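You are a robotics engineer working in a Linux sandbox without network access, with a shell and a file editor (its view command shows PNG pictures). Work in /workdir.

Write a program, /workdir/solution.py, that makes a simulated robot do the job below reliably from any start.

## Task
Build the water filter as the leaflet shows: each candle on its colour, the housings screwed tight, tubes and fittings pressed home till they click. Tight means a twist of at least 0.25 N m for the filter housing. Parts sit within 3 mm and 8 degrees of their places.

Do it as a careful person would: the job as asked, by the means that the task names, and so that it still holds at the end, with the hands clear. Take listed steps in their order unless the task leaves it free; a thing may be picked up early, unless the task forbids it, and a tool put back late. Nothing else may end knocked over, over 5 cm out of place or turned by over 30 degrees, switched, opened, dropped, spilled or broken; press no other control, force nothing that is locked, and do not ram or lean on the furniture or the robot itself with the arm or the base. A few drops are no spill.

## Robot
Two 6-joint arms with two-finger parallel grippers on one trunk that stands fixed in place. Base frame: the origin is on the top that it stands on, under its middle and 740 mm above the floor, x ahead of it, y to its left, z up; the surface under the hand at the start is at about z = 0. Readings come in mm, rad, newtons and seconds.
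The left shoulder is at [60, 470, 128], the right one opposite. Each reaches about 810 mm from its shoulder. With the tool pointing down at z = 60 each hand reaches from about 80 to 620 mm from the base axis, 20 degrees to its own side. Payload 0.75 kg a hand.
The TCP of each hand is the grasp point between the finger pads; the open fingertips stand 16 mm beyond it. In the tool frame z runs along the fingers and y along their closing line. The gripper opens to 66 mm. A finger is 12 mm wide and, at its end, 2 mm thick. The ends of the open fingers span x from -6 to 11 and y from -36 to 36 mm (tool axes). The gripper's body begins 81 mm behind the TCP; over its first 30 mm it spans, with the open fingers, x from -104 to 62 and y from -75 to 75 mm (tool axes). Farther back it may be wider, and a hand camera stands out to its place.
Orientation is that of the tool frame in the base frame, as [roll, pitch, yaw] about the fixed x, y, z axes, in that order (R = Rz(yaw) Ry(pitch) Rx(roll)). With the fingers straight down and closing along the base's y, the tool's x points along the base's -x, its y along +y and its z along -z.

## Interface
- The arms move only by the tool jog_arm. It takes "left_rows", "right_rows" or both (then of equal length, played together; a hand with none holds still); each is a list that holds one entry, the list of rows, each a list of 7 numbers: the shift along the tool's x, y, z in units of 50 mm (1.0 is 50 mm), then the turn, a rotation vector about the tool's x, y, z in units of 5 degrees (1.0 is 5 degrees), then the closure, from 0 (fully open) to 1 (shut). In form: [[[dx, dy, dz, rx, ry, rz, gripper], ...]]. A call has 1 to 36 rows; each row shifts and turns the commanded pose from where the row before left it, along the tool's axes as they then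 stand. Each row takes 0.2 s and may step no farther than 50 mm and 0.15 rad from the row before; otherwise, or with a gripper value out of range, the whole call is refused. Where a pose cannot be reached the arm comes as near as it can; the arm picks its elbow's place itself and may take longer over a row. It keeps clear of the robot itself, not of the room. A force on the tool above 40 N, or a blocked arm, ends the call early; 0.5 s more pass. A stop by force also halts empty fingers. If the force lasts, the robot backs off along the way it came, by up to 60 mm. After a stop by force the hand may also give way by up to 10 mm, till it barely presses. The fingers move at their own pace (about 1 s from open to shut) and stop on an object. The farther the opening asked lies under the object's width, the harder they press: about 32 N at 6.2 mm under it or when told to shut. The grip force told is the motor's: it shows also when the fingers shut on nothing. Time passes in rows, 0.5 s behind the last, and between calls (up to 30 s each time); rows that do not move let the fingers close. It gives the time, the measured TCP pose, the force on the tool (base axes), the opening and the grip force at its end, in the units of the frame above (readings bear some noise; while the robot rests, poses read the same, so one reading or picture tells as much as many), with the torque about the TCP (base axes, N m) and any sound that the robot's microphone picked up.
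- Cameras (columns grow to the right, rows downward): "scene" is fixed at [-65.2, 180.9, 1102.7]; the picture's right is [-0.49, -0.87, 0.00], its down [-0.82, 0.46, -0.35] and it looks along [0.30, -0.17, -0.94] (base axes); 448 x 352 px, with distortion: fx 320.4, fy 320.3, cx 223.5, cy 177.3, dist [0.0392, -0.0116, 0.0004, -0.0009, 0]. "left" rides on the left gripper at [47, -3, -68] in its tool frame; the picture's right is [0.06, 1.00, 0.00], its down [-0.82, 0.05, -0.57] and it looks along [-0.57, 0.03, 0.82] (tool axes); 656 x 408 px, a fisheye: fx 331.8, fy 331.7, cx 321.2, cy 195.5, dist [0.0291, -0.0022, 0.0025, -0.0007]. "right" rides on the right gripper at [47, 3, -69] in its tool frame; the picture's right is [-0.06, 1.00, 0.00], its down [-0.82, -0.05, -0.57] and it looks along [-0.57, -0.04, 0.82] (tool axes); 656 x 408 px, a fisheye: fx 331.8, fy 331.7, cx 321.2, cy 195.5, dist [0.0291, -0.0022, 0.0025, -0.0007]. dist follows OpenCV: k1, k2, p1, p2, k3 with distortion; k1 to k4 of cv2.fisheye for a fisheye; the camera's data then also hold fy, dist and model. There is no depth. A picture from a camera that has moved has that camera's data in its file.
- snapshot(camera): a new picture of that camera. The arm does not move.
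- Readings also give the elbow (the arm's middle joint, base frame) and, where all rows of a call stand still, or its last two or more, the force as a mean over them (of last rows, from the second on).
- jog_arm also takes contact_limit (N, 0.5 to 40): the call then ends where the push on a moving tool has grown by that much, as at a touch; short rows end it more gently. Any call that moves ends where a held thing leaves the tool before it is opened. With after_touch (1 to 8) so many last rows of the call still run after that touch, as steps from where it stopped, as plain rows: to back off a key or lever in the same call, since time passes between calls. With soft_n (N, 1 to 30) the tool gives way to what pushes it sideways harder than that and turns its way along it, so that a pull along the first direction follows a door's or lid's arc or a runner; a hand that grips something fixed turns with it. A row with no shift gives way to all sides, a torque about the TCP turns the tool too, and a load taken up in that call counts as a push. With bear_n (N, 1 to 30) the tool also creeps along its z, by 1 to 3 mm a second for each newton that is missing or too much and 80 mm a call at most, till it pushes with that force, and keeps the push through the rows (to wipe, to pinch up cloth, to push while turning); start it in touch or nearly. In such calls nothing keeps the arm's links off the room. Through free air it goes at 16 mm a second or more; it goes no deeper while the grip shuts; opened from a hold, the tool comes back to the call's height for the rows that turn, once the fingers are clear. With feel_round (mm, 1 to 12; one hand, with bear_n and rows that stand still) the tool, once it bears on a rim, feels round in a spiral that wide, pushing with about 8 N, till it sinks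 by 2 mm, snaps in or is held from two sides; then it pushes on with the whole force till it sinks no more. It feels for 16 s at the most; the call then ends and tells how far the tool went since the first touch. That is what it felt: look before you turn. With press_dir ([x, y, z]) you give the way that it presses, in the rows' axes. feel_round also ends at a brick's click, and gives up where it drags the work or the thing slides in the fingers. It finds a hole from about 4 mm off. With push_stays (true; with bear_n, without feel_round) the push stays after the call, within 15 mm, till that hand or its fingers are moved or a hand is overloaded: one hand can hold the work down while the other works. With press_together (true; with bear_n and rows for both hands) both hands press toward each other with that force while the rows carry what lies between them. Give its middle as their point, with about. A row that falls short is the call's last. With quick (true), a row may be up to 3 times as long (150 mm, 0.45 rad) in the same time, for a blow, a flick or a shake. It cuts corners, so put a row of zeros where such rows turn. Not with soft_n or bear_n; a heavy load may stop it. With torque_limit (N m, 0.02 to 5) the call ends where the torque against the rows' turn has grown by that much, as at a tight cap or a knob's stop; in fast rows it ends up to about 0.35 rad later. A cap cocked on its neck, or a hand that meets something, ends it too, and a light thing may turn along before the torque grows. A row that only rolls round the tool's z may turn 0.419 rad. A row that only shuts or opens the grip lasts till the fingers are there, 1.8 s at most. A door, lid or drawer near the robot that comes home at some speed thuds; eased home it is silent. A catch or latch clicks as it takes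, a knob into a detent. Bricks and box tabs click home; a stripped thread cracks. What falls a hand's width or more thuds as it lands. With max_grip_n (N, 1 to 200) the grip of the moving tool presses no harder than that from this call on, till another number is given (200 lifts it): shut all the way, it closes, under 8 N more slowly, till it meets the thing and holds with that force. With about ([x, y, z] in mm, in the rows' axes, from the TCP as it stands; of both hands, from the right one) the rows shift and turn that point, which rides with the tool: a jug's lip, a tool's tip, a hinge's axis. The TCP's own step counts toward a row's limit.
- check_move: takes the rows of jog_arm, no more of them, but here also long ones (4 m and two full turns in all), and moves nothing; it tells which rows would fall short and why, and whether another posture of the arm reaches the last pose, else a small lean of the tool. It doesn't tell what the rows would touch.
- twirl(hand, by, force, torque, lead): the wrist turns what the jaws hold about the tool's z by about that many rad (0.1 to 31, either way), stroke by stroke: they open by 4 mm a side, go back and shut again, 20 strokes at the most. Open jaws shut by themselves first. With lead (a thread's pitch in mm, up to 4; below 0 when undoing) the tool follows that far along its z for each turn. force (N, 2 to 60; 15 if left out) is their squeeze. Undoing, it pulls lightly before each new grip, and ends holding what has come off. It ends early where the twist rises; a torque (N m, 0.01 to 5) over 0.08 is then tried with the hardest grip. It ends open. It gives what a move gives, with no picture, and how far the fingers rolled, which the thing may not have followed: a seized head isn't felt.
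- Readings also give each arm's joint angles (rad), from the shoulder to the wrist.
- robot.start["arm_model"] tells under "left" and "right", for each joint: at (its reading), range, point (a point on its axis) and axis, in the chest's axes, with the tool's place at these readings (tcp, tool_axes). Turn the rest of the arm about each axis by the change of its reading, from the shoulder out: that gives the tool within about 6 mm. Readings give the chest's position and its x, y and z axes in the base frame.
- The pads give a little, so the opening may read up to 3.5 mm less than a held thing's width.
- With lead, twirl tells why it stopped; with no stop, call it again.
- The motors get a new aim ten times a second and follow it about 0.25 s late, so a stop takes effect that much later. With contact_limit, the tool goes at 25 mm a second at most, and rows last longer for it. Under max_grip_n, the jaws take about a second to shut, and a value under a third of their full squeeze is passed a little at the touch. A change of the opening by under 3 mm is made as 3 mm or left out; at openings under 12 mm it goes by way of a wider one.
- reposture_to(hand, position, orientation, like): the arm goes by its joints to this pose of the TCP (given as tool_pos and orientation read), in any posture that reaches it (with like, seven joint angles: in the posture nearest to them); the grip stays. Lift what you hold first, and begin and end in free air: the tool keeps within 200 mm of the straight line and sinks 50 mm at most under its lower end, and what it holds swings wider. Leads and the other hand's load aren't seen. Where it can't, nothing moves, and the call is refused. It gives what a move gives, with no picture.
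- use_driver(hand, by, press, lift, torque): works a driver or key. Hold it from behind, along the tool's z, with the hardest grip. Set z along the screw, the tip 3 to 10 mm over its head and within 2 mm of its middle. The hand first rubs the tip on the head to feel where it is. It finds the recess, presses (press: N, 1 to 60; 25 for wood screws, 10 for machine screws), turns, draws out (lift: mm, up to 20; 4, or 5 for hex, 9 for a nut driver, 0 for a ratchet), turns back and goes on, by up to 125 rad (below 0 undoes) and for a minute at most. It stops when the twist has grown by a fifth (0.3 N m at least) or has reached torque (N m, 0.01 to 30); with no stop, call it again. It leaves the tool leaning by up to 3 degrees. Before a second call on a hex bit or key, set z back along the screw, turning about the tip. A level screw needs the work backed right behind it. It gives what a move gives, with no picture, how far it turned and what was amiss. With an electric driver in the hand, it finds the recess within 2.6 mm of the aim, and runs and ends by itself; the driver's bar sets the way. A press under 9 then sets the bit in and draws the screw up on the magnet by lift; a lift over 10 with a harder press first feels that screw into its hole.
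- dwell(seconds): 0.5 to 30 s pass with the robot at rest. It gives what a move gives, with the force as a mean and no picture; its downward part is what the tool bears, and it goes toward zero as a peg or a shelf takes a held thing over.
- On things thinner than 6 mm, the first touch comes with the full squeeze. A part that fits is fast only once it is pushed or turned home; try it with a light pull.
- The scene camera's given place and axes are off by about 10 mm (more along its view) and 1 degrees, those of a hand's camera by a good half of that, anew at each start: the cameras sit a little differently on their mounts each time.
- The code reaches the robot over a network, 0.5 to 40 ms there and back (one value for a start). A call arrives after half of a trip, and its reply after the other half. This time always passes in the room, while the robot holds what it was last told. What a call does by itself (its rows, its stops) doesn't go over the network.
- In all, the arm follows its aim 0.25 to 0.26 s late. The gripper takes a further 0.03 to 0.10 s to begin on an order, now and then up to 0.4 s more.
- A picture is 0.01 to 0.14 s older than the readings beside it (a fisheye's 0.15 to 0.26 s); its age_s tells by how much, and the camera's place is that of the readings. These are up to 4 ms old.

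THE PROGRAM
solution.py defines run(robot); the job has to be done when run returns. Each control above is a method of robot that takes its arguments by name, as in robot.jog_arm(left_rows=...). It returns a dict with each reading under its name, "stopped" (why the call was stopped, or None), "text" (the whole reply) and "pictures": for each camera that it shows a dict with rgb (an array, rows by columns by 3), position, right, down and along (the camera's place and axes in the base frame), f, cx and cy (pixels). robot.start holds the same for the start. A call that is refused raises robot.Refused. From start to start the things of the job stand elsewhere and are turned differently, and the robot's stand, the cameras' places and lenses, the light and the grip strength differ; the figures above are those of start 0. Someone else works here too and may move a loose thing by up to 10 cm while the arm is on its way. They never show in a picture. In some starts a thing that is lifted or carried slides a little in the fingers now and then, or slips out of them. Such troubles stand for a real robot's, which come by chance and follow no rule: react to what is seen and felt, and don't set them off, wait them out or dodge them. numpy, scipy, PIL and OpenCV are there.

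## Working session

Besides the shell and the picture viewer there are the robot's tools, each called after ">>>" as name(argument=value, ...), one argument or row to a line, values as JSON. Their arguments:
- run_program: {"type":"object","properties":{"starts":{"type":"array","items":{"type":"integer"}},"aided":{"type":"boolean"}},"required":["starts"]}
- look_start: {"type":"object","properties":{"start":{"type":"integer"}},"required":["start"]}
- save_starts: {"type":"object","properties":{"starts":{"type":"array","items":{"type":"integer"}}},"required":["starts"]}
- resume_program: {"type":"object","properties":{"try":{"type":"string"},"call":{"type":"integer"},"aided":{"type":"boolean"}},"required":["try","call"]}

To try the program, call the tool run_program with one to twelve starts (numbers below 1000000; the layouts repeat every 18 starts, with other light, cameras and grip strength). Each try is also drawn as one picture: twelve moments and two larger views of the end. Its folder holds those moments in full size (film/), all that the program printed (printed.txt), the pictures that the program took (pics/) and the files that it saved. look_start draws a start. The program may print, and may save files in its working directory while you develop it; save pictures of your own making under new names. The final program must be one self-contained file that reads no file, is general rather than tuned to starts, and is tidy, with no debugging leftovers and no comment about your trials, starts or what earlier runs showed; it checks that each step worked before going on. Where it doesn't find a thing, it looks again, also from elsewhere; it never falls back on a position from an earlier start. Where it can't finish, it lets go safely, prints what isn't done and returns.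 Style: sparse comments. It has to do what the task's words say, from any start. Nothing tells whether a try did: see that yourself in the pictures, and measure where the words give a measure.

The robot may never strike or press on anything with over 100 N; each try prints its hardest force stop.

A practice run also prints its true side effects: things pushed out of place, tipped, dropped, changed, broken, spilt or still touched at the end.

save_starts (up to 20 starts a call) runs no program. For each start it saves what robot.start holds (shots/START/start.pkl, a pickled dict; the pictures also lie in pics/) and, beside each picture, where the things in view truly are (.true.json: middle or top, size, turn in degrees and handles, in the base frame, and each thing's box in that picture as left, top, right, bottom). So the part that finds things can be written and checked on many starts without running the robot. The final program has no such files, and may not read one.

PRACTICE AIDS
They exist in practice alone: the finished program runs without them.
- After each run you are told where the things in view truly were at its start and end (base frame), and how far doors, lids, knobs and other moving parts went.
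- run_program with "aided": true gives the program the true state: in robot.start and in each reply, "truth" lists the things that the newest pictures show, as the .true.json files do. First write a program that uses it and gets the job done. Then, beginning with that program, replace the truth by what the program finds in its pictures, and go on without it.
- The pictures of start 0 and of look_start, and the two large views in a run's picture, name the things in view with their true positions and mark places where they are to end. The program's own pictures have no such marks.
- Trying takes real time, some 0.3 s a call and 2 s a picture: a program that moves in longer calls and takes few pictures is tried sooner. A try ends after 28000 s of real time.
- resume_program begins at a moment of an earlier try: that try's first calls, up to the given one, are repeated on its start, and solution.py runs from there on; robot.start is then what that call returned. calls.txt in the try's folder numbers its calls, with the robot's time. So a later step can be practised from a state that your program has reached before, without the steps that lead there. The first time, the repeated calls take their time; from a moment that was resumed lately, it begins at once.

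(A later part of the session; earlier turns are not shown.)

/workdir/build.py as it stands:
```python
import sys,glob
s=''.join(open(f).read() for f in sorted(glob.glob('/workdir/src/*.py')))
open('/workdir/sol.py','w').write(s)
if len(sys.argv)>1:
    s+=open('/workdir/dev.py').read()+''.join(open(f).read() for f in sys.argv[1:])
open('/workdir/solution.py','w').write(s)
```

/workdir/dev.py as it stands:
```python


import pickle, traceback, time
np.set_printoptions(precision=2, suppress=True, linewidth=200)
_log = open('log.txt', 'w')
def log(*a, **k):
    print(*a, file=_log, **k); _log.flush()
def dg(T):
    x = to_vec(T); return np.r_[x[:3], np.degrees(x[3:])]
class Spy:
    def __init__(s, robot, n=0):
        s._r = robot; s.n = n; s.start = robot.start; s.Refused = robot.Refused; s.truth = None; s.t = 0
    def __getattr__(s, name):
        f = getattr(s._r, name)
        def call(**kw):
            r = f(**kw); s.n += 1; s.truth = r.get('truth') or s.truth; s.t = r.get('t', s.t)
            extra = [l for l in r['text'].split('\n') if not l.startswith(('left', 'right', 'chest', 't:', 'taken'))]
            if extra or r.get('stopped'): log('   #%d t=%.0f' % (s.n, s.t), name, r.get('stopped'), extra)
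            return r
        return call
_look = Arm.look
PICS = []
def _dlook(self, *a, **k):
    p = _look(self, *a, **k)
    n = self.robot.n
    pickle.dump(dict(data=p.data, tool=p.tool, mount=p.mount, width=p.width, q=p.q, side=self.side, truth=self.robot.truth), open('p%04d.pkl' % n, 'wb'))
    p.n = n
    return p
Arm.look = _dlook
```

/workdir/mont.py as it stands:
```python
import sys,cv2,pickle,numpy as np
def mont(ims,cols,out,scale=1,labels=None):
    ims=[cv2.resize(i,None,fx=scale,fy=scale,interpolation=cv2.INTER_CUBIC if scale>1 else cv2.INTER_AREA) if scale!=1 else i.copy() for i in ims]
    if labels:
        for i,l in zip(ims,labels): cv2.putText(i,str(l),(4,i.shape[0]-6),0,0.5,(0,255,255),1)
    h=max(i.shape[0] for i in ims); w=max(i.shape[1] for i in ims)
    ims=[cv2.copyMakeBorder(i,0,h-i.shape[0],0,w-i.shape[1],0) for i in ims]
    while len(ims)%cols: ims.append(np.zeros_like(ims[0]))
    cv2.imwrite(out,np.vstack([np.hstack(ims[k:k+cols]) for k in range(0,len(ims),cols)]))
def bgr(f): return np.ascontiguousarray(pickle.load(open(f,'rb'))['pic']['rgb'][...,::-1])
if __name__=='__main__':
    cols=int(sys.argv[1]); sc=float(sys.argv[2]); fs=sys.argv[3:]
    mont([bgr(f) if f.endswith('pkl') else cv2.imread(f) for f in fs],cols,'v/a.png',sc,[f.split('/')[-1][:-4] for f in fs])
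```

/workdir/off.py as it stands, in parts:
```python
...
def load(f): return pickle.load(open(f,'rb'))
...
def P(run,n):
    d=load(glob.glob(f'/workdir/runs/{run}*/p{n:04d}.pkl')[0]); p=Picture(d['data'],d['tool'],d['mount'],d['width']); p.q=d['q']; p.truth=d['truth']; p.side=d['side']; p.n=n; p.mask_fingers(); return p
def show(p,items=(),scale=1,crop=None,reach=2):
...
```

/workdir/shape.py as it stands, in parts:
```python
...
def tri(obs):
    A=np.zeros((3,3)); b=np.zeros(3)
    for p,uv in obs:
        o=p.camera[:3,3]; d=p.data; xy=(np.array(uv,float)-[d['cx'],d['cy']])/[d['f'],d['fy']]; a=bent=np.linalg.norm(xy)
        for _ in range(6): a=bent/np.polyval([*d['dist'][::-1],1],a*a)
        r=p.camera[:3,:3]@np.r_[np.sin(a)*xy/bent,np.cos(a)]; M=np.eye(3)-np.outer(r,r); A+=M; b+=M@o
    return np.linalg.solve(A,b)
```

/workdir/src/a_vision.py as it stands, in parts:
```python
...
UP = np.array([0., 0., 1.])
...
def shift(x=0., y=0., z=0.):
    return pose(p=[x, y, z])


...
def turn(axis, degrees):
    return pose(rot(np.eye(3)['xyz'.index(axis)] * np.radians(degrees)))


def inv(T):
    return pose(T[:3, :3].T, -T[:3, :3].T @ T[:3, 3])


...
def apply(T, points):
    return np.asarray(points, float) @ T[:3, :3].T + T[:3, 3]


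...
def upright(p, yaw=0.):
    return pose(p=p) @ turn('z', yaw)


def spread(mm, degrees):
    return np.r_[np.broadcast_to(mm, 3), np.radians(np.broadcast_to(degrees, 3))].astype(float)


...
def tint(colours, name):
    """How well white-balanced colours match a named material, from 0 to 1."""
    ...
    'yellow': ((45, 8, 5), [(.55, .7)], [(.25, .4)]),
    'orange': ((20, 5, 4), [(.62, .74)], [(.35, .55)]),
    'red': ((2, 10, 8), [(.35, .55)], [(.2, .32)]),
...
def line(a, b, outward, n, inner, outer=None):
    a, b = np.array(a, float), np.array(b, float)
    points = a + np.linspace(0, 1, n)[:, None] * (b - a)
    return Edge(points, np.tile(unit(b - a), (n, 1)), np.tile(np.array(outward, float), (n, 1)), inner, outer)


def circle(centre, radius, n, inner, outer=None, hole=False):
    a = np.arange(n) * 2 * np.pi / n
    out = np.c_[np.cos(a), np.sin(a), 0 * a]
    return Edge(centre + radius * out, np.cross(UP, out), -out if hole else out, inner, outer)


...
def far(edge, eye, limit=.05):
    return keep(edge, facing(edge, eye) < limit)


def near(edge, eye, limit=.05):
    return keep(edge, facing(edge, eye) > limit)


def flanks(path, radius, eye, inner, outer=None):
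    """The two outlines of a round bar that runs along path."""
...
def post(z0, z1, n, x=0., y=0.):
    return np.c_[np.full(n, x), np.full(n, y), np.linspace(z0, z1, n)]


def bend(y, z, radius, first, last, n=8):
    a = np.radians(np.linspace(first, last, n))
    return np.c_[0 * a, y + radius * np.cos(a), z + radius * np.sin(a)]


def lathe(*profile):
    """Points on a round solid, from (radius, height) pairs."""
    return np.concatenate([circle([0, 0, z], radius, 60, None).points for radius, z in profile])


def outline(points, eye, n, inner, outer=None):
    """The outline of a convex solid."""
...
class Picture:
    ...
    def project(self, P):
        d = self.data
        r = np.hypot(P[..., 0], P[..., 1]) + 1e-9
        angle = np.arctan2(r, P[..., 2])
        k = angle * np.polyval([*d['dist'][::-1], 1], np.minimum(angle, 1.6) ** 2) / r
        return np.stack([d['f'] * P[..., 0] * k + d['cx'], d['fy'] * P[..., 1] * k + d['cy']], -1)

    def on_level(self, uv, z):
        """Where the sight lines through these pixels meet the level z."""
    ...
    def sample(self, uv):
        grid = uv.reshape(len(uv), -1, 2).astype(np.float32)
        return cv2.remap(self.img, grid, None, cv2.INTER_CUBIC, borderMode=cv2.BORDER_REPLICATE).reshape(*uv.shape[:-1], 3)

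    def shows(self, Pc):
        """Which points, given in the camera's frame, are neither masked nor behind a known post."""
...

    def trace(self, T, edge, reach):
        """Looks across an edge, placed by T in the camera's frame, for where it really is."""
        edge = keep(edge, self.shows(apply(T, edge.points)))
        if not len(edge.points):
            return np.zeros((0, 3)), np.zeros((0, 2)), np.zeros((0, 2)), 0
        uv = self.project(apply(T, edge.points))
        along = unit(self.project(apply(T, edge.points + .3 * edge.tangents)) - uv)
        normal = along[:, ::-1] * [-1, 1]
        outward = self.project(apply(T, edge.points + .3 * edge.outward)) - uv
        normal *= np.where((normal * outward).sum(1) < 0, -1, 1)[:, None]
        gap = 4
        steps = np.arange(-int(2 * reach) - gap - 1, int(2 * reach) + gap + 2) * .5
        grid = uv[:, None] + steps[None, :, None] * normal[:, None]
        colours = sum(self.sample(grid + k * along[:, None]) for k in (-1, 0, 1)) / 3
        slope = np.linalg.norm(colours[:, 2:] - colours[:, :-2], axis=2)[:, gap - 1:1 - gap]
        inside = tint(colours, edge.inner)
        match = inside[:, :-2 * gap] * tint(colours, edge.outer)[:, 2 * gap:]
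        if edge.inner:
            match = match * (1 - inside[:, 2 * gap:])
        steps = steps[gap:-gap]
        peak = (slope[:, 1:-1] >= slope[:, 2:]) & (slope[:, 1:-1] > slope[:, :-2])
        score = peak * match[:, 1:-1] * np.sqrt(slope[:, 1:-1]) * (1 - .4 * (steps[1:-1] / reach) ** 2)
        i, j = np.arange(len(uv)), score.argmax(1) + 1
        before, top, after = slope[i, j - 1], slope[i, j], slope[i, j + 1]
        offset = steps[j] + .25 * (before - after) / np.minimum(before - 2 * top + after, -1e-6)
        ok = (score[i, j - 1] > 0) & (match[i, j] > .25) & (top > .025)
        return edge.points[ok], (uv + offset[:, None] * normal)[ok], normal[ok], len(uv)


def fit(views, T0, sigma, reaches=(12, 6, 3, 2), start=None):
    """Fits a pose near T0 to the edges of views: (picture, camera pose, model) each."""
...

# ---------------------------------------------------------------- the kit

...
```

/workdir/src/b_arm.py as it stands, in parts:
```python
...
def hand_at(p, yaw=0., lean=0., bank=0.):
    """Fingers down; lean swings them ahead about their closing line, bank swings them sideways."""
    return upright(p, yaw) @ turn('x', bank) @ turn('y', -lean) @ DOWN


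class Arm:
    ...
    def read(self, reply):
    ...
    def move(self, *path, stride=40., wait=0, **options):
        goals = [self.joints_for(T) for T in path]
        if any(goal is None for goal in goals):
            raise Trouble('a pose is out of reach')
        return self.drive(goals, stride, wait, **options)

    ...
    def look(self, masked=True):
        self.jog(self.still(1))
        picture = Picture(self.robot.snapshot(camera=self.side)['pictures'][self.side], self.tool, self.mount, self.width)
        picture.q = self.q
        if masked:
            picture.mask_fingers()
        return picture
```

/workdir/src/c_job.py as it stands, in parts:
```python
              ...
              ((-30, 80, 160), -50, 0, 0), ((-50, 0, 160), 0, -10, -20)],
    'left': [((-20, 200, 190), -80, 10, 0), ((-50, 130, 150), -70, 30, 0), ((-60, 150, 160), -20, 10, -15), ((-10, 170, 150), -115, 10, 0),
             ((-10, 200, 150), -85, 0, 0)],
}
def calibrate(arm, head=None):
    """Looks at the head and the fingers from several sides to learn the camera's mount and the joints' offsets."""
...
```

View /workdir/v/b.png

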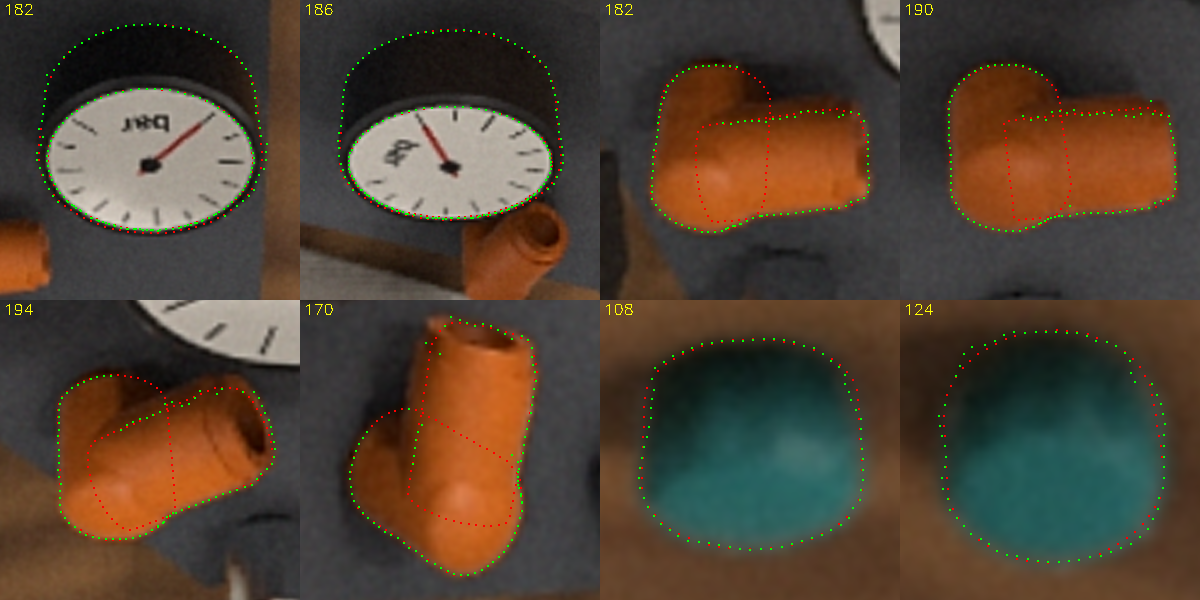

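```bash
cd /workdir && git init -q 2>/dev/null; python3 - <<'E'
import os
s=open('src/a_vision.py').read()
s=s[:s.index('# ---------------------------------------------------------------- the kit')].rstrip()+'\n'
s=s.replace("""    'orange': ((20, 5, 4), [(.62, .74)], [(.35, .55)]),""","""    'orange': ((19, 6, 4), [(.62, .74)], [(.15, .28)]),
    'glass': ((215, 25, 15), [(.02, .1), (.55, .45)], [(.3, .42)]),""")
s=s.replace('''    def trace(self''','''    def plan_view(self, z):
        """The picture as seen from above on the level z, 2 mm a pixel: colours, validity and each pixel's place."""
        C = self.camera
        span = 2 * np.arange(-int(.75 * (C[2, 3] - z)) - 20, int(.75 * (C[2, 3] - z)) + 21)
        spots = np.stack([*np.meshgrid(C[0, 3] + span, C[1, 3] + span), np.full((len(span),) * 2, z)], -1)
        local = apply(inv(C), spots)
        return self.sample(self.project(local)), self.shows(local.reshape(-1, 3)).reshape(len(span), -1), spots

    def trace(self''')
open('src/a_vision.py','w').write(s)
os.rename('src/c_job.py','src/d_calib.py'); os.rename('src/b_arm.py','src/c_arm.py')
s=open('src/d_calib.py').read()
s=s.replace("""[((-20, 200, 190), -80, 10, 0), ((-50, 130, 150), -70, 30, 0), ((-60, 150, 160), -20, 10, -15), ((-10, 170, 150), -115, 10, 0),
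             ((-10, 200, 150), -85, 0, 0)]""","""[((-20, 200, 230), -80, 10, 0), ((-50, 130, 205), -70, 28, 0), ((-70, 150, 205), -20, 10, -20), ((-10, 170, 205), -120, 10, 0),
             ((-10, 190, 205), -85, 0, 0)]""")
open('src/d_calib.py','w').write(s)
s=open('dev.py').read()
s=s.replace("'t:', 'taken')","'t:', 'taken', 'stops so far', 'stopped in')")
open('dev.py','w').write(s)
E
cat > src/b_kit.py <<'E'


# ---------------------------------------------------------------- the kit

PLATE, DISC, COLLET = 28.3, 43.3, 47.1
NEAR_ROW = -66.9
BOSSES = {'cream': 90., 'black': 0., 'green': -90.}
COLLETS = [(NEAR_ROW, y, 'blue') for y in (70, 20, -20, -70)] + [(NEAR_ROW, 120, 'black'), (0, 147.9, 'orange')]


def head_model(eye):
    edges = [circle([0, y, DISC], 19.9, 48, colour, 'grey') for colour, y in BOSSES.items()]
    edges += [far(circle([x, y, COLLET], 7.88, 28, colour, 'grey'), eye, .1) for x, y, colour in COLLETS]
    x0, x1, y, z = -89.9, 39.33, 169.65, DISC - 15.83
    sides = [([x0, -y + 6, z], [x0, y - 6, z], [-1, 0, 0], 60), ([x1, -y + 6, z], [x1, y - 6, z], [1, 0, 0], 60),
             ([x0 + 6, y, z], [x1 - 6, y, z], [0, 1, 0], 30), ([x0 + 6, -y, z], [x1 - 6, -y, z], [0, -1, 0], 30)]
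    return edges + [far(line(*side, 'white', 'wood'), eye, 0) for side in sides]


def ring_model(eye):
    return flanks(circle([0, 0, 2], 26.2, 60, None).points, 2, eye, 'red')


def candle_model(colour):
    return lambda eye: [far(circle([0, 0, 75], 18.5, 60, 'white'), eye, 0), near(circle([0, 0, 71], 18.5, 60, None, colour), eye, .1),
                        circle([0, 0, 75], 5.9, 30, 'white', hole=True), *flanks(post(10, 66, 16), 17.8, eye, colour),
                        near(circle([0, 0, 5], 17.8, 60, colour), eye, .08)]


def bung_model(eye):
    return [outline(lathe((12, 8.9), (12, 16), (11.6, 17)), eye, 70, 'yellow')]


def housing_model(eye):
    return [near(circle([0, 0, 0], 28.2, 90, 'blue'), eye, .02),
            outline(lathe((27.2, 14), (27.2, 88), (26, 92), (12, 100)), eye, 120, None)]


TUBE = np.r_[post(22, 37, 8, y=25), bend(15, 38, 10, 0, 90), np.linspace([0, 13, 48], [0, -13, 48], 12),
             bend(-15, 38, 10, 90, 180), post(37, 22, 8, y=-25)]


def tube_model(eye):
    return flanks(TUBE, 4.76, eye, 'blue')


def gauge_model(eye):
    return [circle([0, 0, 42], 18.3, 90, 'white', 'dark'), near(circle([0, 0, 26.7], 20, 60, None), eye, .05)]


def elbow_model(eye):
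    barrel = apply(shift(z=33) @ turn('x', -90), lathe((7.5, 4), (7.5, 19.5), (6.5, 22)))
    return [outline(lathe((8, 21.6), (8, 39), (6.1, 41)), eye, 60, 'orange'), outline(barrel, eye, 60, 'orange')]


def cap_model(eye):
    return [outline(lathe((13.3, 0), (13.3, 16), (12.5, 17)), eye, 70, 'teal')]


SPOUT = np.r_[post(42, 134, 24), bend(24, 136, 24, 180, 90, 12), bend(46, 136, 24, 90, 0, 12), post(133, 122, 4, y=70)]


def spout_model(eye):
    return flanks(SPOUT, 4.2, eye, None) + flanks(post(22, 34, 6), 7.5, eye, None)


def disc(outer, inner=0.):
    return lambda x, y: np.maximum(np.hypot(x, y) - outer, inner - np.hypot(x, y) if inner else -outer)


def bar(y0, y1, radius):
    return lambda x, y: np.hypot(x, y - np.clip(y, y0, y1)) - radius


def cloud(points, radius):
    return [(x, y, radius, z - radius, z + radius) for x, y, z in points]


# A part's frame lies at the middle of its foot. rest: that foot's height where the part is kept. mark: the material, the height
# and the shape of its top. posts: upright cylinders (x, y, radius, bottom, top) that it fills.
Kind = namedtuple('Kind', 'count model rest mark yaws posts')
KINDS = {
    'ring': Kind(3, ring_model, 16., ('red', 2, disc(28.5, 23.8)), [0], [(0, 0, 28, 0, 4)]),
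    **{colour + ' candle': Kind(1, candle_model(colour), 0., ('white', 75, disc(18.5, 5.9)), [0], [(0, 0, 18.5, 0, 75)]) for colour in BOSSES},
    'bung': Kind(3, bung_model, 5., ('yellow', 14, disc(12.5)), [0], [(0, 0, 12, 0, 17)]),
    'housing': Kind(3, housing_model, 0., ('glass', 88, disc(27)), [0], [(0, 0, 28, 0, 100)]),
    'tube': Kind(2, tube_model, 5., ('blue', 48, bar(-22, 22, 5)), range(-90, 90, 15), cloud(TUBE[::3], 5)),
    'gauge': Kind(1, gauge_model, 5., ('white', 42, disc(18.3)), [0], [(0, 0, 20, 0, 42)]),
    'elbow': Kind(1, elbow_model, 4., ('orange', 33, bar(0, 15, 8)), range(-180, 180, 30), [(0, 0, 8, 0, 41), (0, 15, 8, 25, 41)]),
    'cap': Kind(1, cap_model, 0., ('teal', 12, disc(14)), [0], [(0, 0, 13.5, 0, 17)]),
    'spout': Kind(1, spout_model, 4., None, [0], cloud(np.r_[post(5, 35, 4), SPOUT[::2]], 6)),
}


def candidates(picture, kind):
    """Poses at which the picture shows the top of such a part."""
    colour, height, shape = kind.mark
    colours, seen, spots = picture.plan_view(kind.rest + height)
    match = (tint(colours, colour) * seen).astype(np.float32)
    x, y = np.meshgrid(*[np.arange(-34., 35, 2)] * 2)
    scores = []
    for yaw in np.radians(kind.yaws):
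        gap = shape(x * np.cos(yaw) + y * np.sin(yaw), y * np.cos(yaw) - x * np.sin(yaw))
        inside, beside = gap < 0, (gap > 1) & (gap < 6)
        beside = beside / np.maximum(np.hypot(x, y), 3) ** 2
        scores.append(cv2.filter2D(match, -1, inside / inside.sum() - beside / beside.sum()))
    best, which, found = np.max(scores, 0), np.argmax(scores, 0), []
    while best.max() > .38 and len(found) < 7:
        peak = np.unravel_index(best.argmax(), best.shape)
        found.append(upright(spots[peak] - height * UP, kind.yaws[which[peak]]))
        best[np.linalg.norm(spots - spots[peak], axis=-1) < 30] = 0
    return found


def refine(picture, kind, T, sigma=spread((8, 8, 2), (.5, .5, 10)), reaches=(10, 6, 3, 2)):
    return fit([(picture, picture.camera, kind.model)], T, sigma, reaches)
E
cat > exp.py <<'E'
def run(robot):
    robot=Spy(robot); R=Arm(robot,'right'); L=Arm(robot,'left')
    L.move(hand_at([300,400,280],-20))
    m0=R.mount
    head=calibrate(R); log('head',dg(head),'mount',dg(inv(m0)@R.mount),'off',np.degrees(R.offsets),R.base,len(R.fit_miss),np.abs(R.fit_miss*[.5,.5,.5,.15,.15,.15]).max(0))
    R.closure=0; ns=[]
    for p,yaw,lean in (((350,-60,215),20,15),((360,-280,230),0,15),((420,-420,230),0,10),((270,-400,230),-85,10),((200,-380,200),-90,15)):
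        R.move(hand_at(p,yaw,lean),wait=1); ns.append(R.look().n)
    R.move(hand_at([280,-400,250]))
    m0=L.mount
    calibrate(L,head); log('mount',dg(inv(m0)@L.mount),'off',np.degrees(L.offsets),L.base,len(L.fit_miss),np.abs(L.fit_miss*[.5,.5,.5,.15,.15,.15]).max(0))
    L.closure=0
    for p,yaw,lean in (((360,160,215),-80,5),((200,160,215),-90,5)):
        L.move(hand_at(p,yaw,lean),wait=1); ns.append(L.look().n)
    pickle.dump((head,ns),open('head.pkl','wb'))
E
python3 build.py exp.py
```

```text
(no output)
```

>>> run_program(
  starts=[3,5,6,8,14,17],
  aided=true,
)

```text
start 3: the program ran to its end; ended at 63 s after 59 calls; force stops 0; side effects: none; picture: runs/008_start3/film.png
truly, at the start (base frame, mm): sealing ring middle [233.0, -511.0, 18.0], turned -89.0 degrees; sediment candle middle [367.0, -129.0, 38.0], turned -78.0 degrees; candle bung middle [110.0, -595.0, 14.0], turned -88.0 degrees; sealing ring middle [321.0, -510.0, 18.0], turned -89.0 degrees; carbon candle middle [378.0, 0.0, 38.0], turned -85.0 degrees; candle bung middle [168.0, -592.0, 14.0], turned -88.0 degrees; sealing ring middle [409.0, -509.0, 18.0], turned -89.0 degrees; mineral candle middle [440.0, -130.0, 38.0], turned -69.0 degrees; candle bung middle [226.0, -590.0, 14.0], turned -88.0 degrees; filter housing middle [419.0, -222.0, 50.0], turned -108.0 degrees; filter housing middle [411.0, -320.0, 50.0], turned -66.0 degrees; filter housing middle [406.0, -429.0, 50.0], turned -89.0 degrees; link tube middle [161.0, 108.0, 32.0], turned -88.0 degrees; link tube middle [211.0, 110.0, 32.0], turned -88.0 degrees; inlet elbow middle [304.0, 97.0, 25.0], turned -88.0 degrees; pressure gauge middle [267.0, 137.0, 26.0], turned -88.0 degrees
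truly, at the end (base frame, mm): sealing ring middle [233.0, -511.0, 18.0], turned -89.0 degrees; sediment candle middle [367.0, -129.0, 38.0], turned -78.0 degrees; candle bung middle [110.0, -595.0, 14.0], turned -88.0 degrees; sealing ring middle [321.0, -510.0, 18.0], turned -89.0 degrees; carbon candle middle [378.0, 0.0, 38.0], turned -85.0 degrees; candle bung middle [168.0, -592.0, 14.0], turned -88.0 degrees; sealing ring middle [409.0, -509.0, 18.0], turned -89.0 degrees; mineral candle middle [440.0, -130.0, 38.0], turned -69.0 degrees; candle bung middle [226.0, -590.0, 14.0], turned -88.0 degrees; filter housing middle [419.0, -222.0, 50.0], turned -108.0 degrees; filter housing middle [411.0, -320.0, 50.0], turned -66.0 degrees; filter housing middle [406.0, -429.0, 50.0], turned -89.0 degrees; link tube middle [161.0, 108.0, 32.0], turned -88.0 degrees; link tube middle [211.0, 110.0, 32.0], turned -88.0 degrees; inlet elbow middle [304.0, 97.0, 25.0], turned -88.0 degrees; pressure gauge middle [267.0, 137.0, 26.0], turned -88.0 degrees

start 5: the program ran to its end; ended at 62 s after 59 calls; force stops 0; side effects: none; picture: runs/008_start5/film.png
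truly, at the start (base frame, mm): sealing ring middle [293.0, -440.0, 18.0], turned -84.0 degrees; sediment candle middle [453.0, -64.0, 38.0], turned -83.0 degrees; candle bung middle [252.0, -543.0, 14.0], turned -72.0 degrees; sealing ring middle [381.0, -430.0, 18.0], turned -84.0 degrees; carbon candle middle [429.0, 81.0, 38.0], turned -58.0 degrees; candle bung middle [307.0, -525.0, 14.0], turned -72.0 degrees; sealing ring middle [468.0, -421.0, 18.0], turned -84.0 degrees; mineral candle middle [437.0, -1.0, 38.0], turned -68.0 degrees; candle bung middle [362.0, -508.0, 14.0], turned -72.0 degrees; filter housing middle [423.0, -158.0, 50.0], turned -69.0 degrees; filter housing middle [467.0, -249.0, 50.0], turned -95.0 degrees; filter housing middle [458.0, -341.0, 50.0], turned -94.0 degrees; link tube middle [285.0, 169.0, 32.0], turned -87.0 degrees; link tube middle [335.0, 171.0, 32.0], turned -87.0 degrees; inlet elbow middle [429.0, 159.0, 25.0], turned -87.0 degrees; pressure gauge middle [391.0, 199.0, 26.0], turned -87.0 degrees
truly, at the end (base frame, mm): sealing ring middle [293.0, -440.0, 18.0], turned -84.0 degrees; sediment candle middle [453.0, -64.0, 38.0], turned -83.0 degrees; candle bung middle [252.0, -543.0, 14.0], turned -72.0 degrees; sealing ring middle [381.0, -430.0, 18.0], turned -84.0 degrees; carbon candle middle [429.0, 81.0, 38.0], turned -58.0 degrees; candle bung middle [307.0, -525.0, 14.0], turned -72.0 degrees; sealing ring middle [468.0, -421.0, 18.0], turned -84.0 degrees; mineral candle middle [437.0, -1.0, 38.0], turned -68.0 degrees; candle bung middle [362.0, -508.0, 14.0], turned -72.0 degrees; filter housing middle [423.0, -158.0, 50.0], turned -69.0 degrees; filter housing middle [467.0, -249.0, 50.0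], turned -95.0 degrees; filter housing middle [458.0, -341.0, 50.0], turned -94.0 degrees; link tube middle [285.0, 169.0, 32.0], turned -87.0 degrees; link tube middle [335.0, 171.0, 32.0], turned -87.0 degrees; inlet elbow middle [429.0, 159.0, 25.0], turned -87.0 degrees; pressure gauge middle [391.0, 199.0, 26.0], turned -87.0 degrees

start 6: the program ran to its end; ended at 62 s after 59 calls; force stops 0; side effects: none; picture: runs/008_start6/film.png
truly, at the start (base frame, mm): sealing ring middle [277.0, -460.0, 18.0], turned -84.0 degrees; sediment candle middle [381.0, -113.0, 38.0], turned -82.0 degrees; candle bung middle [191.0, -537.0, 14.0], turned -84.0 degrees; sealing ring middle [365.0, -451.0, 18.0], turned -84.0 degrees; carbon candle middle [374.0, 44.0, 38.0], turned -123.0 degrees; candle bung middle [249.0, -531.0, 14.0], turned -84.0 degrees; sealing ring middle [453.0, -443.0, 18.0], turned -84.0 degrees; mineral candle middle [390.0, -42.0, 38.0], turned -73.0 degrees; candle bung middle [306.0, -525.0, 14.0], turned -84.0 degrees; filter housing middle [410.0, -183.0, 50.0], turned -83.0 degrees; filter housing middle [412.0, -263.0, 50.0], turned -90.0 degrees; filter housing middle [417.0, -367.0, 50.0], turned -79.0 degrees; link tube middle [84.0, 80.0, 32.0], turned -90.0 degrees; link tube middle [134.0, 79.0, 32.0], turned -90.0 degrees; inlet elbow middle [227.0, 62.0, 25.0], turned -90.0 degrees; pressure gauge middle [191.0, 104.0, 26.0], turned -90.0 degrees
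truly, at the end (base frame, mm): sealing ring middle [277.0, -460.0, 18.0], turned -84.0 degrees; sediment candle middle [381.0, -113.0, 38.0], turned -82.0 degrees; candle bung middle [191.0, -537.0, 14.0], turned -84.0 degrees; sealing ring middle [365.0, -451.0, 18.0], turned -84.0 degrees; carbon candle middle [374.0, 44.0, 38.0], turned -123.0 degrees; candle bung middle [249.0, -531.0, 14.0], turned -84.0 degrees; sealing ring middle [453.0, -443.0, 18.0], turned -84.0 degrees; mineral candle middle [390.0, -42.0, 38.0], turned -73.0 degrees; candle bung middle [306.0, -525.0, 14.0], turned -84.0 degrees; filter housing middle [410.0, -183.0, 50.0], turned -83.0 degrees; filter housing middle [412.0, -263.0, 50.0], turned -90.0 degrees; filter housing middle [417.0, -367.0, 50.0], turned -79.0 degrees; link tube middle [84.0, 80.0, 32.0], turned -90.0 degrees; link tube middle [134.0, 79.0, 32.0], turned -90.0 degrees; inlet elbow middle [227.0, 62.0, 25.0], turned -90.0 degrees; pressure gauge middle [191.0, 104.0, 26.0], turned -90.0 degrees

start 8: the program ran to its end; ended at 61 s after 59 calls; force stops 0; side effects: none; picture: runs/008_start8/film.png
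truly, at the start (base frame, mm): sealing ring middle [220.0, -461.0, 18.0], turned -91.0 degrees; sediment candle middle [408.0, -128.0, 38.0], turned -97.0 degrees; candle bung middle [168.0, -583.0, 14.0], turned -73.0 degrees; sealing ring middle [308.0, -462.0, 18.0], turned -91.0 degrees; carbon candle middle [391.0, 46.0, 38.0], turned -103.0 degrees; candle bung middle [224.0, -566.0, 14.0], turned -73.0 degrees; sealing ring middle [396.0, -464.0, 18.0], turned -91.0 degrees; mineral candle middle [415.0, -71.0, 38.0], turned -92.0 degrees; candle bung middle [279.0, -549.0, 14.0], turned -73.0 degrees; filter housing middle [401.0, -204.0, 50.0], turned -98.0 degrees; filter housing middle [404.0, -311.0, 50.0], turned -83.0 degrees; filter housing middle [404.0, -392.0, 50.0], turned -91.0 degrees; link tube middle [121.0, 56.0, 32.0], turned -71.0 degrees; link tube middle [168.0, 72.0, 32.0], turned -71.0 degrees; inlet elbow middle [261.0, 87.0, 25.0], turned -71.0 degrees; pressure gauge middle [214.0, 115.0, 26.0], turned -71.0 degrees
truly, at the end (base frame, mm): sealing ring middle [220.0, -461.0, 18.0], turned -91.0 degrees; sediment candle middle [408.0, -128.0, 38.0], turned -97.0 degrees; candle bung middle [168.0, -583.0, 14.0], turned -73.0 degrees; sealing ring middle [308.0, -462.0, 18.0], turned -91.0 degrees; carbon candle middle [391.0, 46.0, 38.0], turned -103.0 degrees; candle bung middle [224.0, -566.0, 14.0], turned -73.0 degrees; sealing ring middle [396.0, -464.0, 18.0], turned -91.0 degrees; mineral candle middle [415.0, -71.0, 38.0], turned -92.0 degrees; candle bung middle [279.0, -549.0, 14.0], turned -73.0 degrees; filter housing middle [401.0, -204.0, 50.0], turned -98.0 degrees; filter housing middle [404.0, -311.0, 50.0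], turned -83.0 degrees; filter housing middle [404.0, -392.0, 50.0], turned -91.0 degrees; link tube middle [121.0, 56.0, 32.0], turned -71.0 degrees; link tube middle [168.0, 72.0, 32.0], turned -71.0 degrees; inlet elbow middle [261.0, 87.0, 25.0], turned -71.0 degrees; pressure gauge middle [214.0, 115.0, 26.0], turned -71.0 degrees

start 14: the program ran to its end; ended at 62 s after 59 calls; force stops 0; side effects: none; picture: runs/008_start14/film.png
truly, at the start (base frame, mm): sealing ring middle [361.0, -456.0, 18.0], turned -86.0 degrees; sediment candle middle [405.0, -112.0, 38.0], turned -89.0 degrees; candle bung middle [199.0, -556.0, 14.0], turned -90.0 degrees; sealing ring middle [448.0, -449.0, 18.0], turned -86.0 degrees; carbon candle middle [446.0, -37.0, 38.0], turned -56.0 degrees; candle bung middle [257.0, -556.0, 14.0], turned -90.0 degrees; sealing ring middle [536.0, -443.0, 18.0], turned -86.0 degrees; mineral candle middle [460.0, -101.0, 38.0], turned -77.0 degrees; candle bung middle [315.0, -557.0, 14.0], turned -90.0 degrees; filter housing middle [412.0, -184.0, 50.0], turned -108.0 degrees; filter housing middle [436.0, -280.0, 50.0], turned -101.0 degrees; filter housing middle [440.0, -359.0, 50.0], turned -89.0 degrees; link tube middle [122.0, 101.0, 32.0], turned -95.0 degrees; link tube middle [171.0, 96.0, 32.0], turned -95.0 degrees; inlet elbow middle [263.0, 72.0, 25.0], turned -95.0 degrees; pressure gauge middle [230.0, 117.0, 26.0], turned -95.0 degrees
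truly, at the end (base frame, mm): sealing ring middle [361.0, -456.0, 18.0], turned -86.0 degrees; sediment candle middle [405.0, -112.0, 38.0], turned -89.0 degrees; candle bung middle [199.0, -556.0, 14.0], turned -90.0 degrees; sealing ring middle [448.0, -449.0, 18.0], turned -86.0 degrees; carbon candle middle [446.0, -37.0, 38.0], turned -56.0 degrees; candle bung middle [257.0, -556.0, 14.0], turned -90.0 degrees; sealing ring middle [536.0, -443.0, 18.0], turned -86.0 degrees; mineral candle middle [460.0, -101.0, 38.0], turned -77.0 degrees; candle bung middle [315.0, -557.0, 14.0], turned -90.0 degrees; filter housing middle [412.0, -184.0, 50.0], turned -108.0 degrees; filter housing middle [436.0, -280.0, 50.0], turned -101.0 degrees; filter housing middle [440.0, -359.0, 50.0], turned -89.0 degrees; link tube middle [122.0, 101.0, 32.0], turned -95.0 degrees; link tube middle [171.0, 96.0, 32.0], turned -95.0 degrees; inlet elbow middle [263.0, 72.0, 25.0], turned -95.0 degrees; pressure gauge middle [230.0, 117.0, 26.0], turned -95.0 degrees

start 17: the program ran to its end; ended at 63 s after 59 calls; force stops 0; side effects: none; picture: runs/008_start17/film.png
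truly, at the start (base frame, mm): sealing ring middle [287.0, -469.0, 18.0], turned -91.0 degrees; sediment candle middle [381.0, -118.0, 38.0], turned -94.0 degrees; candle bung middle [228.0, -582.0, 14.0], turned -74.0 degrees; sealing ring middle [375.0, -470.0, 18.0], turned -91.0 degrees; carbon candle middle [280.0, 29.0, 38.0], turned -111.0 degrees; candle bung middle [283.0, -566.0, 14.0], turned -74.0 degrees; sealing ring middle [463.0, -471.0, 18.0], turned -91.0 degrees; mineral candle middle [410.0, -55.0, 38.0], turned -81.0 degrees; candle bung middle [339.0, -549.0, 14.0], turned -74.0 degrees; filter housing middle [405.0, -196.0, 50.0], turned -84.0 degrees; filter housing middle [401.0, -295.0, 50.0], turned -96.0 degrees; filter housing middle [416.0, -381.0, 50.0], turned -88.0 degrees; link tube middle [289.0, 118.0, 32.0], turned -83.0 degrees; link tube middle [339.0, 124.0, 32.0], turned -83.0 degrees; inlet elbow middle [433.0, 118.0, 25.0], turned -83.0 degrees; pressure gauge middle [392.0, 156.0, 26.0], turned -83.0 degrees
truly, at the end (base frame, mm): sealing ring middle [287.0, -469.0, 18.0], turned -91.0 degrees; sediment candle middle [381.0, -118.0, 38.0], turned -94.0 degrees; candle bung middle [228.0, -582.0, 14.0], turned -74.0 degrees; sealing ring middle [375.0, -470.0, 18.0], turned -91.0 degrees; carbon candle middle [280.0, 29.0, 38.0], turned -111.0 degrees; candle bung middle [283.0, -566.0, 14.0], turned -74.0 degrees; sealing ring middle [463.0, -471.0, 18.0], turned -91.0 degrees; mineral candle middle [410.0, -55.0, 38.0], turned -81.0 degrees; candle bung middle [339.0, -549.0, 14.0], turned -74.0 degrees; filter housing middle [405.0, -196.0, 50.0], turned -84.0 degrees; filter housing middle [401.0, -295.0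, 50.0], turned -96.0 degrees; filter housing middle [416.0, -381.0, 50.0], turned -88.0 degrees; link tube middle [289.0, 118.0, 32.0], turned -83.0 degrees; link tube middle [339.0, 124.0, 32.0], turned -83.0 degrees; inlet elbow middle [433.0, 118.0, 25.0], turned -83.0 degrees; pressure gauge middle [392.0, 156.0, 26.0], turned -83.0 degrees
```

```bash
cd /workdir; for s in 3 5 6 8 14 17; do cut -c1-250 runs/008_start$s/log.txt; done
cat > t10.py <<'E'
from off import *
import sys,time
ims=[]
for s in (3,5):
    run='008_start%d/'%s; head,ns=load('runs/'+run+'head.pkl')
    for n in ns:
        p=P(run[:-1],n); items=[]; t=time.time(); out=[]
        for name,k in KINDS.items():
            if k.mark is None: continue
            for T in candidates(p,k):
                f=refine(p,k,T,reaches=(6,3,2))
                if f.hits>.35*f.tried: out.append('%s %s %d/%d'%(name,f.T[:3,3].round().astype(int).tolist(),f.hits,f.tried)); items.append((f.T,k.model))
        print(s,n,'%.1fs'%(time.time()-t),'; '.join(out))
        if s==3: ims.append(show(p,items))
mont([ims[i] for i in (0,1,2,3,5,6)],2,'v/a.png')
E
python3 t10.py
```

```text
head [ 278.53 -208.23    0.      0.      0.     -1.82] mount [ 6.64 -1.31 14.22  0.21  0.56  0.08] off [-0.    0.16  0.01 -2.51 -0.6  -2.08] [ 0.    0.   -0.81] 6 [0.63 0.49 0.27 0.26 0.23 0.09]
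mount [ 1.47 -0.69  5.67 -0.07  0.08 -0.18] off [ 0.22  0.57  0.15  0.93 -2.88  2.92] [ 2.1  -1.04  3.5 ] 5 [0.73 1.04 0.62 0.16 0.19 0.26]
head [ 330.12 -150.51    0.      0.      0.      5.47] mount [-1.75  2.12  0.63  0.04 -0.46  0.07] off [-0.    0.36 -0.28 -0.38 -0.42  0.91] [-0.   -0.   -1.75] 6 [0.4  0.66 0.45 0.14 0.31 0.27]
mount [ 1.55  2.38 -2.13  0.11  0.01 -0.46] off [-1.17  0.41  0.13  2.73  2.04 -0.26] [9.68 1.02 3.14] 5 [1.1  0.71 0.72 0.24 0.25 0.14]
head [ 300.63 -169.04    0.      0.      0.      4.5 ] mount [ 8.25  1.17 -2.4   0.56  0.04  0.04] off [ 0.    0.06  0.32 -0.62  0.1  -0.21] [ 0.    0.   -0.78] 6 [0.66 0.72 0.44 0.24 0.28 0.24]
mount [ 2.43 -0.29  5.56 -0.41  0.08  0.1 ] off [ 0.11  0.35  0.13  0.22 -0.87  6.16] [0.48 0.45 2.81] 5 [0.84 0.56 0.66 0.22 0.17 0.23]
head [ 312.15 -188.87    0.      0.      0.     -0.96] mount [ 1.7   6.17 -6.88 -0.21 -0.04  0.32] off [ 0.    0.33 -0.36 -0.23 -0.96  4.22] [ 0.    0.   -1.02] 6 [0.49 0.42 0.39 0.14 0.34 0.16]
mount [-0.96 -1.04 -0.42 -0.04  0.26 -0.34] off [ 0.62  0.53  0.44 -2.62 -1.13 -1.93] [ 2.48 -2.08  4.67] 5 [0.62 0.54 0.67 0.21 0.26 0.23]
head [ 311.4  -163.11    0.      0.      0.      2.97] mount [-2.31  2.2  -1.7   0.14 -0.02 -0.43] off [-0.    0.06 -0.2   4.66 -1.39 -0.92] [-0.   -0.   -1.45] 6 [1.18 0.35 0.41 0.26 0.5  0.35]
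mount [-5.78  3.27  0.03 -0.05  0.   -0.36] off [-3.25 -0.34  0.52  6.09 -0.34  2.1 ] [-16.45   8.7    0.64] 5 [0.92 0.73 0.56 0.26 0.18 0.22]
head [ 298.99 -180.9     0.      0.      0.      3.17] mount [-0.21  4.32 18.58 -0.97  0.04 -0.07] off [ 0.   -0.15  0.25  3.06  0.   -1.4 ] [ 0.    0.   -0.37] 5 [0.46 0.51 0.12 0.11 0.41 0.21]
mount [ -1.36  -1.22 -12.25   0.13   0.17   0.42] off [ 1.51  0.66 -0.35 -5.56  1.86  2.12] [-3.81  0.15  1.28] 5 [0.63 0.9  0.76 0.2  0.17 0.36]
3 25 0.8s cream candle [384, -7, 0] 57/140; cream candle [372, -135, 0] 58/74; black candle [385, -7, 1] 106/141; black candle [371, -135, 1] 44/71; green candle [384, -7, 0] 50/141; green candle [445, -138, 0] 103/144; green candle [371, -135, 1] 44/71; housing [423, -230, -1] 126/145; gauge [275, 131, 5] 30/53; gauge [386, -146, 5] 27/70; elbow [312, 97, 5] 58/107; elbow [311, 70, 4] 27/68
3 28 0.8s ring [408, -514, 16] 72/120; cream candle [385, -7, 0] 62/146; cream candle [371, -136, 1] 55/89; black candle [385, -6, 0] 116/146; black candle [371, -136, 0] 40/89; green candle [385, -8, 1] 61/146; green candle [445, -138, 0] 109/146; green candle [371, -136, 0] 47/88; housing [414, -328, -1] 132/157; housing [423, -229, 0] 115/157; housing [407, -436, -1] 149/160
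3 31 0.8s ring [409, -514, 16] 55/55; cream candle [446, -137, 0] 61/147; black candle [446, -137, 1] 61/146; green candle [446, -137, 1] 87/147; housing [423, -230, 1] 68/88; housing [415, -327, -1] 55/56; cap [825, -264, 2] 29/70
3 34 0.5s ring [232, -513, 17] 120/120; ring [320, -513, 17] 120/120; ring [407, -513, 16] 72/72; bung [225, -591, 5] 64/70; bung [167, -593, 5] 65/70; housing [407, -435, -2] 137/158; cap [351, -611, 0] 70/70
3 37 0.4s ring [232, -513, 17] 119/120; ring [407, -513, 16] 79/79; ring [319, -513, 16] 67/67; bung [224, -591, 5] 70/70; bung [166, -593, 4] 65/70; housing [407, -435, -1] 138/160
3 56 0.9s cream candle [384, -5, 0] 67/144; black candle [384, -5, 0] 86/146; green candle [384, -4, 1] 62/146; tube [168, 105, 5] 81/88; tube [218, 107, 5] 75/88; tube [182, 137, 5] 31/84; gauge [275, 133, 5] 107/114; elbow [311, 86, 4] 77/120
3 59 0.8s tube [218, 104, 5] 68/84; tube [167, 104, 4] 56/84; tube [171, 144, 5] 26/68; tube [215, 146, 5] 33/68; tube [218, 95, 5] 48/84; gauge [274, 132, 5] 112/114
5 25 0.9s cream candle [439, -3, 0] 63/145; cream candle [455, -65, 0] 73/144; black candle [439, -3, 1] 65/144; green candle [440, -3, 0] 124/145; housing [426, -160, -1] 138/158; housing [469, -250, -1] 127/161; tube [290, 134, 5] 56/71; tube [289, 162, 5] 81/82; tube [340, 150, 4] 39/84; tube [339, 170, 4] 60/86; tube [335, 121, 4] 43/84; gauge [395, 197, 4] 61/94
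5 28 0.9s ring [382, -431, 16] 114/114; ring [469, -422, 16] 120/120; cream candle [440, -5, 0] 64/146; cream candle [456, -67, 0] 115/145; black candle [439, -6, 1] 65/146; black candle [455, -68, 0] 62/146; green candle [441, -3, -1] 131/146; green candle [455, -68, 0] 61/145; bung [363, -508, 5] 68/70; housing [470, -251, -1] 113/159; housing [426, -161, 0] 103/158; housing [460, -343, -1] 115/148; gauge [500, -82, 5] 27/73; cap [511, -500, 0] 62/64
5 31 0.9s ring [469, -423, 16] 120/120; housing [460, -344, -1] 114/157; housing [469, -252, -1] 112/160; housing [426, -164, 0] 86/114; cap [512, -500, -1] 67/70
5 34 0.6s ring [469, -422, 17] 120/120; ring [382, -432, 16] 120/120; ring [295, -441, 16] 119/120; bung [253, -543, 5] 63/70; bung [308, -526, 4] 66/70; bung [363, -509, 5] 64/70; cap [512, -500, 0] 70/70
5 37 0.5s ring [383, -431, 16] 120/120; ring [470, -421, 16] 120/120; ring [295, -441, 16] 120/120; bung [253, -543, 5] 70/70; bung [363, -508, 5] 50/50; cap [513, -499, -1] 70/70
5 56 0.8s cream candle [431, 81, 0] 55/142; cream candle [439, 0, 0] 64/146; cream candle [454, -62, 1] 96/146; black candle [439, 0, 0] 64/145; black candle [454, -62, 0] 59/146; green candle [431, 81, 0] 55/142; green candle [439, -1, 0] 116/145; green candle [455, -63, 0] 64/146; tube [338, 177, 5] 24/27; tube [288, 170, 5] 24/46; elbow [432, 152, 3] 76/120
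5 59 0.8s cream candle [430, 81, 1] 49/129; black candle [431, 80, 0] 121/128; green candle [430, 81, 1] 49/129; tube [288, 169, 5] 58/77; tube [338, 171, 4] 74/85; tube [317, 201, 5] 14/37; gauge [393, 199, 5] 87/109; elbow [416, 155, 4] 53/120
```

View /workdir/v/a.png

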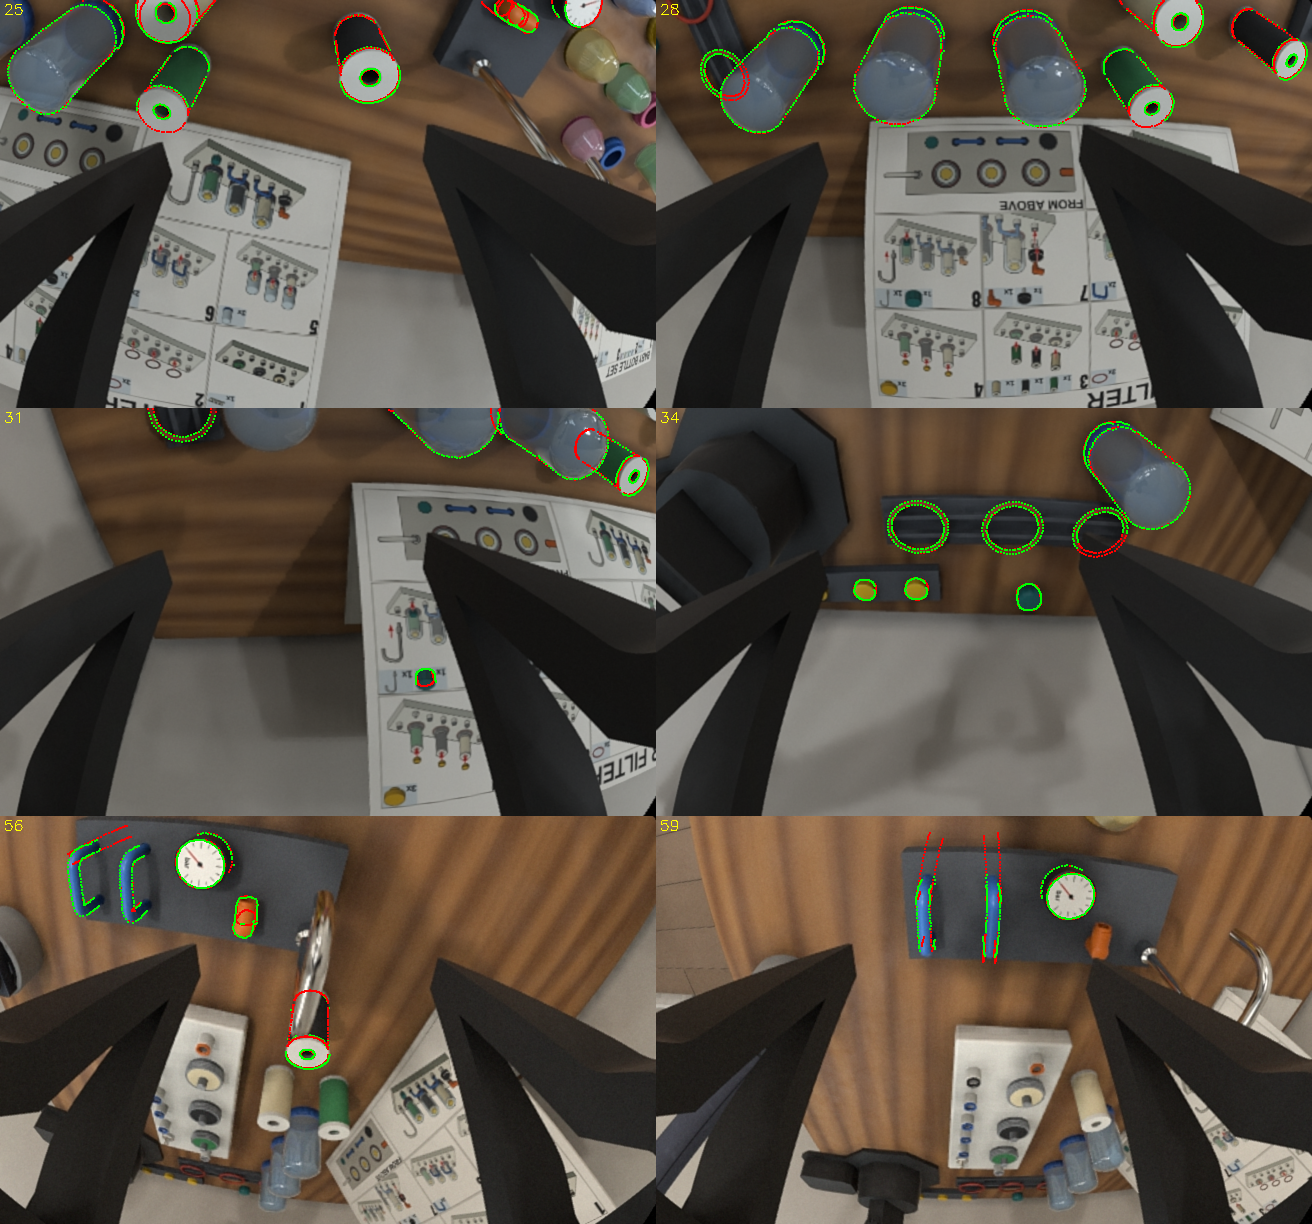

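```bash
cd /workdir && cat >> src/b_kit.py <<'E'


def find_border(pictures, heading, beyond):
    """The nearest straight end of the wooden top toward a heading: a frame with x across it, and its seen length."""
    way, points = turn('z', heading)[:3, 0], []
    for picture in pictures:
        colours, seen, spots = picture.plan_view(0.)
        wood, pale = (seen & (tint(colours, name) > .4) for name in ('wood', 'grey'))
        step = -np.round(way[1::-1]).astype(int)
        ends = wood & ~np.roll(wood, step, (0, 1)) & np.roll(pale, 8 * step, (0, 1)) & (spots @ way > beyond)
        points.append(spots[ends])
    points, lines = np.concatenate(points), []
    for yaw in heading + np.arange(-25, 25.1, 1):
        x, y, _ = apply(turn('z', -yaw), points).T
        for level in np.unique(np.round(x / 4) * 4):
            along = np.unique(np.round(y[np.abs(x - level) < 4] / 4)) * 4
            if len(along) > 35:
                lines.append((len(along) - .15 * level / np.cos(np.radians(yaw - heading)), yaw, level, along[1], along[-2]))
    if not lines:
        return None, 0
    _, yaw, level, first, last = max(lines)
    return turn('z', yaw) @ shift(level, (first + last) / 2), last - first
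E
python3 build.py exp.py
cat > t10.py <<'E'
from off import *
import time
ims=[]
for s in (3,5,6,8,14,17):
    run='008_start%d'%s; head,ns=load('runs/'+run+'/head.pkl'); ps=[P(run,n) for n in ns]; t=time.time()
    W,a=find_border(ps[3:5],-90,450); Lf,b=find_border(ps[:3],0,head[0,3]+70)
    print(s,dg(W),a,dg(Lf),b,'%.1f'%(time.time()-t))
    if s in (6,8): ims.append(show(ps[6])); 
    if s in (5,14): ims.append(show(ps[1],[(Lf,np.linspace([0,-b/2,0],[0,b/2,0],200))]))
mont(ims,2,'v/a.png')
from shape import tri
R=lambda n:P('007',n)
print(R(219).on_level([(80,15),(125,35),(40,55)],0),tri([(R(219),(66,100)),(R(170),(70,1020-816))]))
E
python3 t10.py
```

```text
3 [ 227.65 -644.34    0.     -0.     -0.    -92.  ] 420.0 [ 507.76 -170.81    0.      0.      0.     -3.  ] 424.0 0.2
5 [ 237.34 -601.6     0.      0.      0.    -85.  ] 360.0 [ 534.46 -234.31    0.      0.      0.      5.  ] 424.0 0.2
6 [ 205.69 -619.16    0.      0.      0.    -86.  ] 372.0 [ 459.66 -109.09    0.      0.      0.      8.  ] 424.0 0.2
8 [ 239.14 -624.27    0.     -0.     -0.    -91.  ] 380.0 [ 469.76 -163.17    0.      0.      0.     -4.  ] 420.0 0.2
14 [ 245.36 -607.81    0.      0.      0.    -88.  ] 352.0 [ 512. -150.    0.    0.    0.    0.] 412.0 0.2
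17 [ 237.01 -624.45    0.      0.      0.    -87.  ] 456.0 [ 451.6  -159.25    0.      0.      0.      5.  ] 420.0 0.2
[[  22.23   44.23    0.  ]
 [  58.21   -5.5     0.  ]
 [-104.01  -24.44    0.  ]] [ 47.71  61.94 113.81]
```

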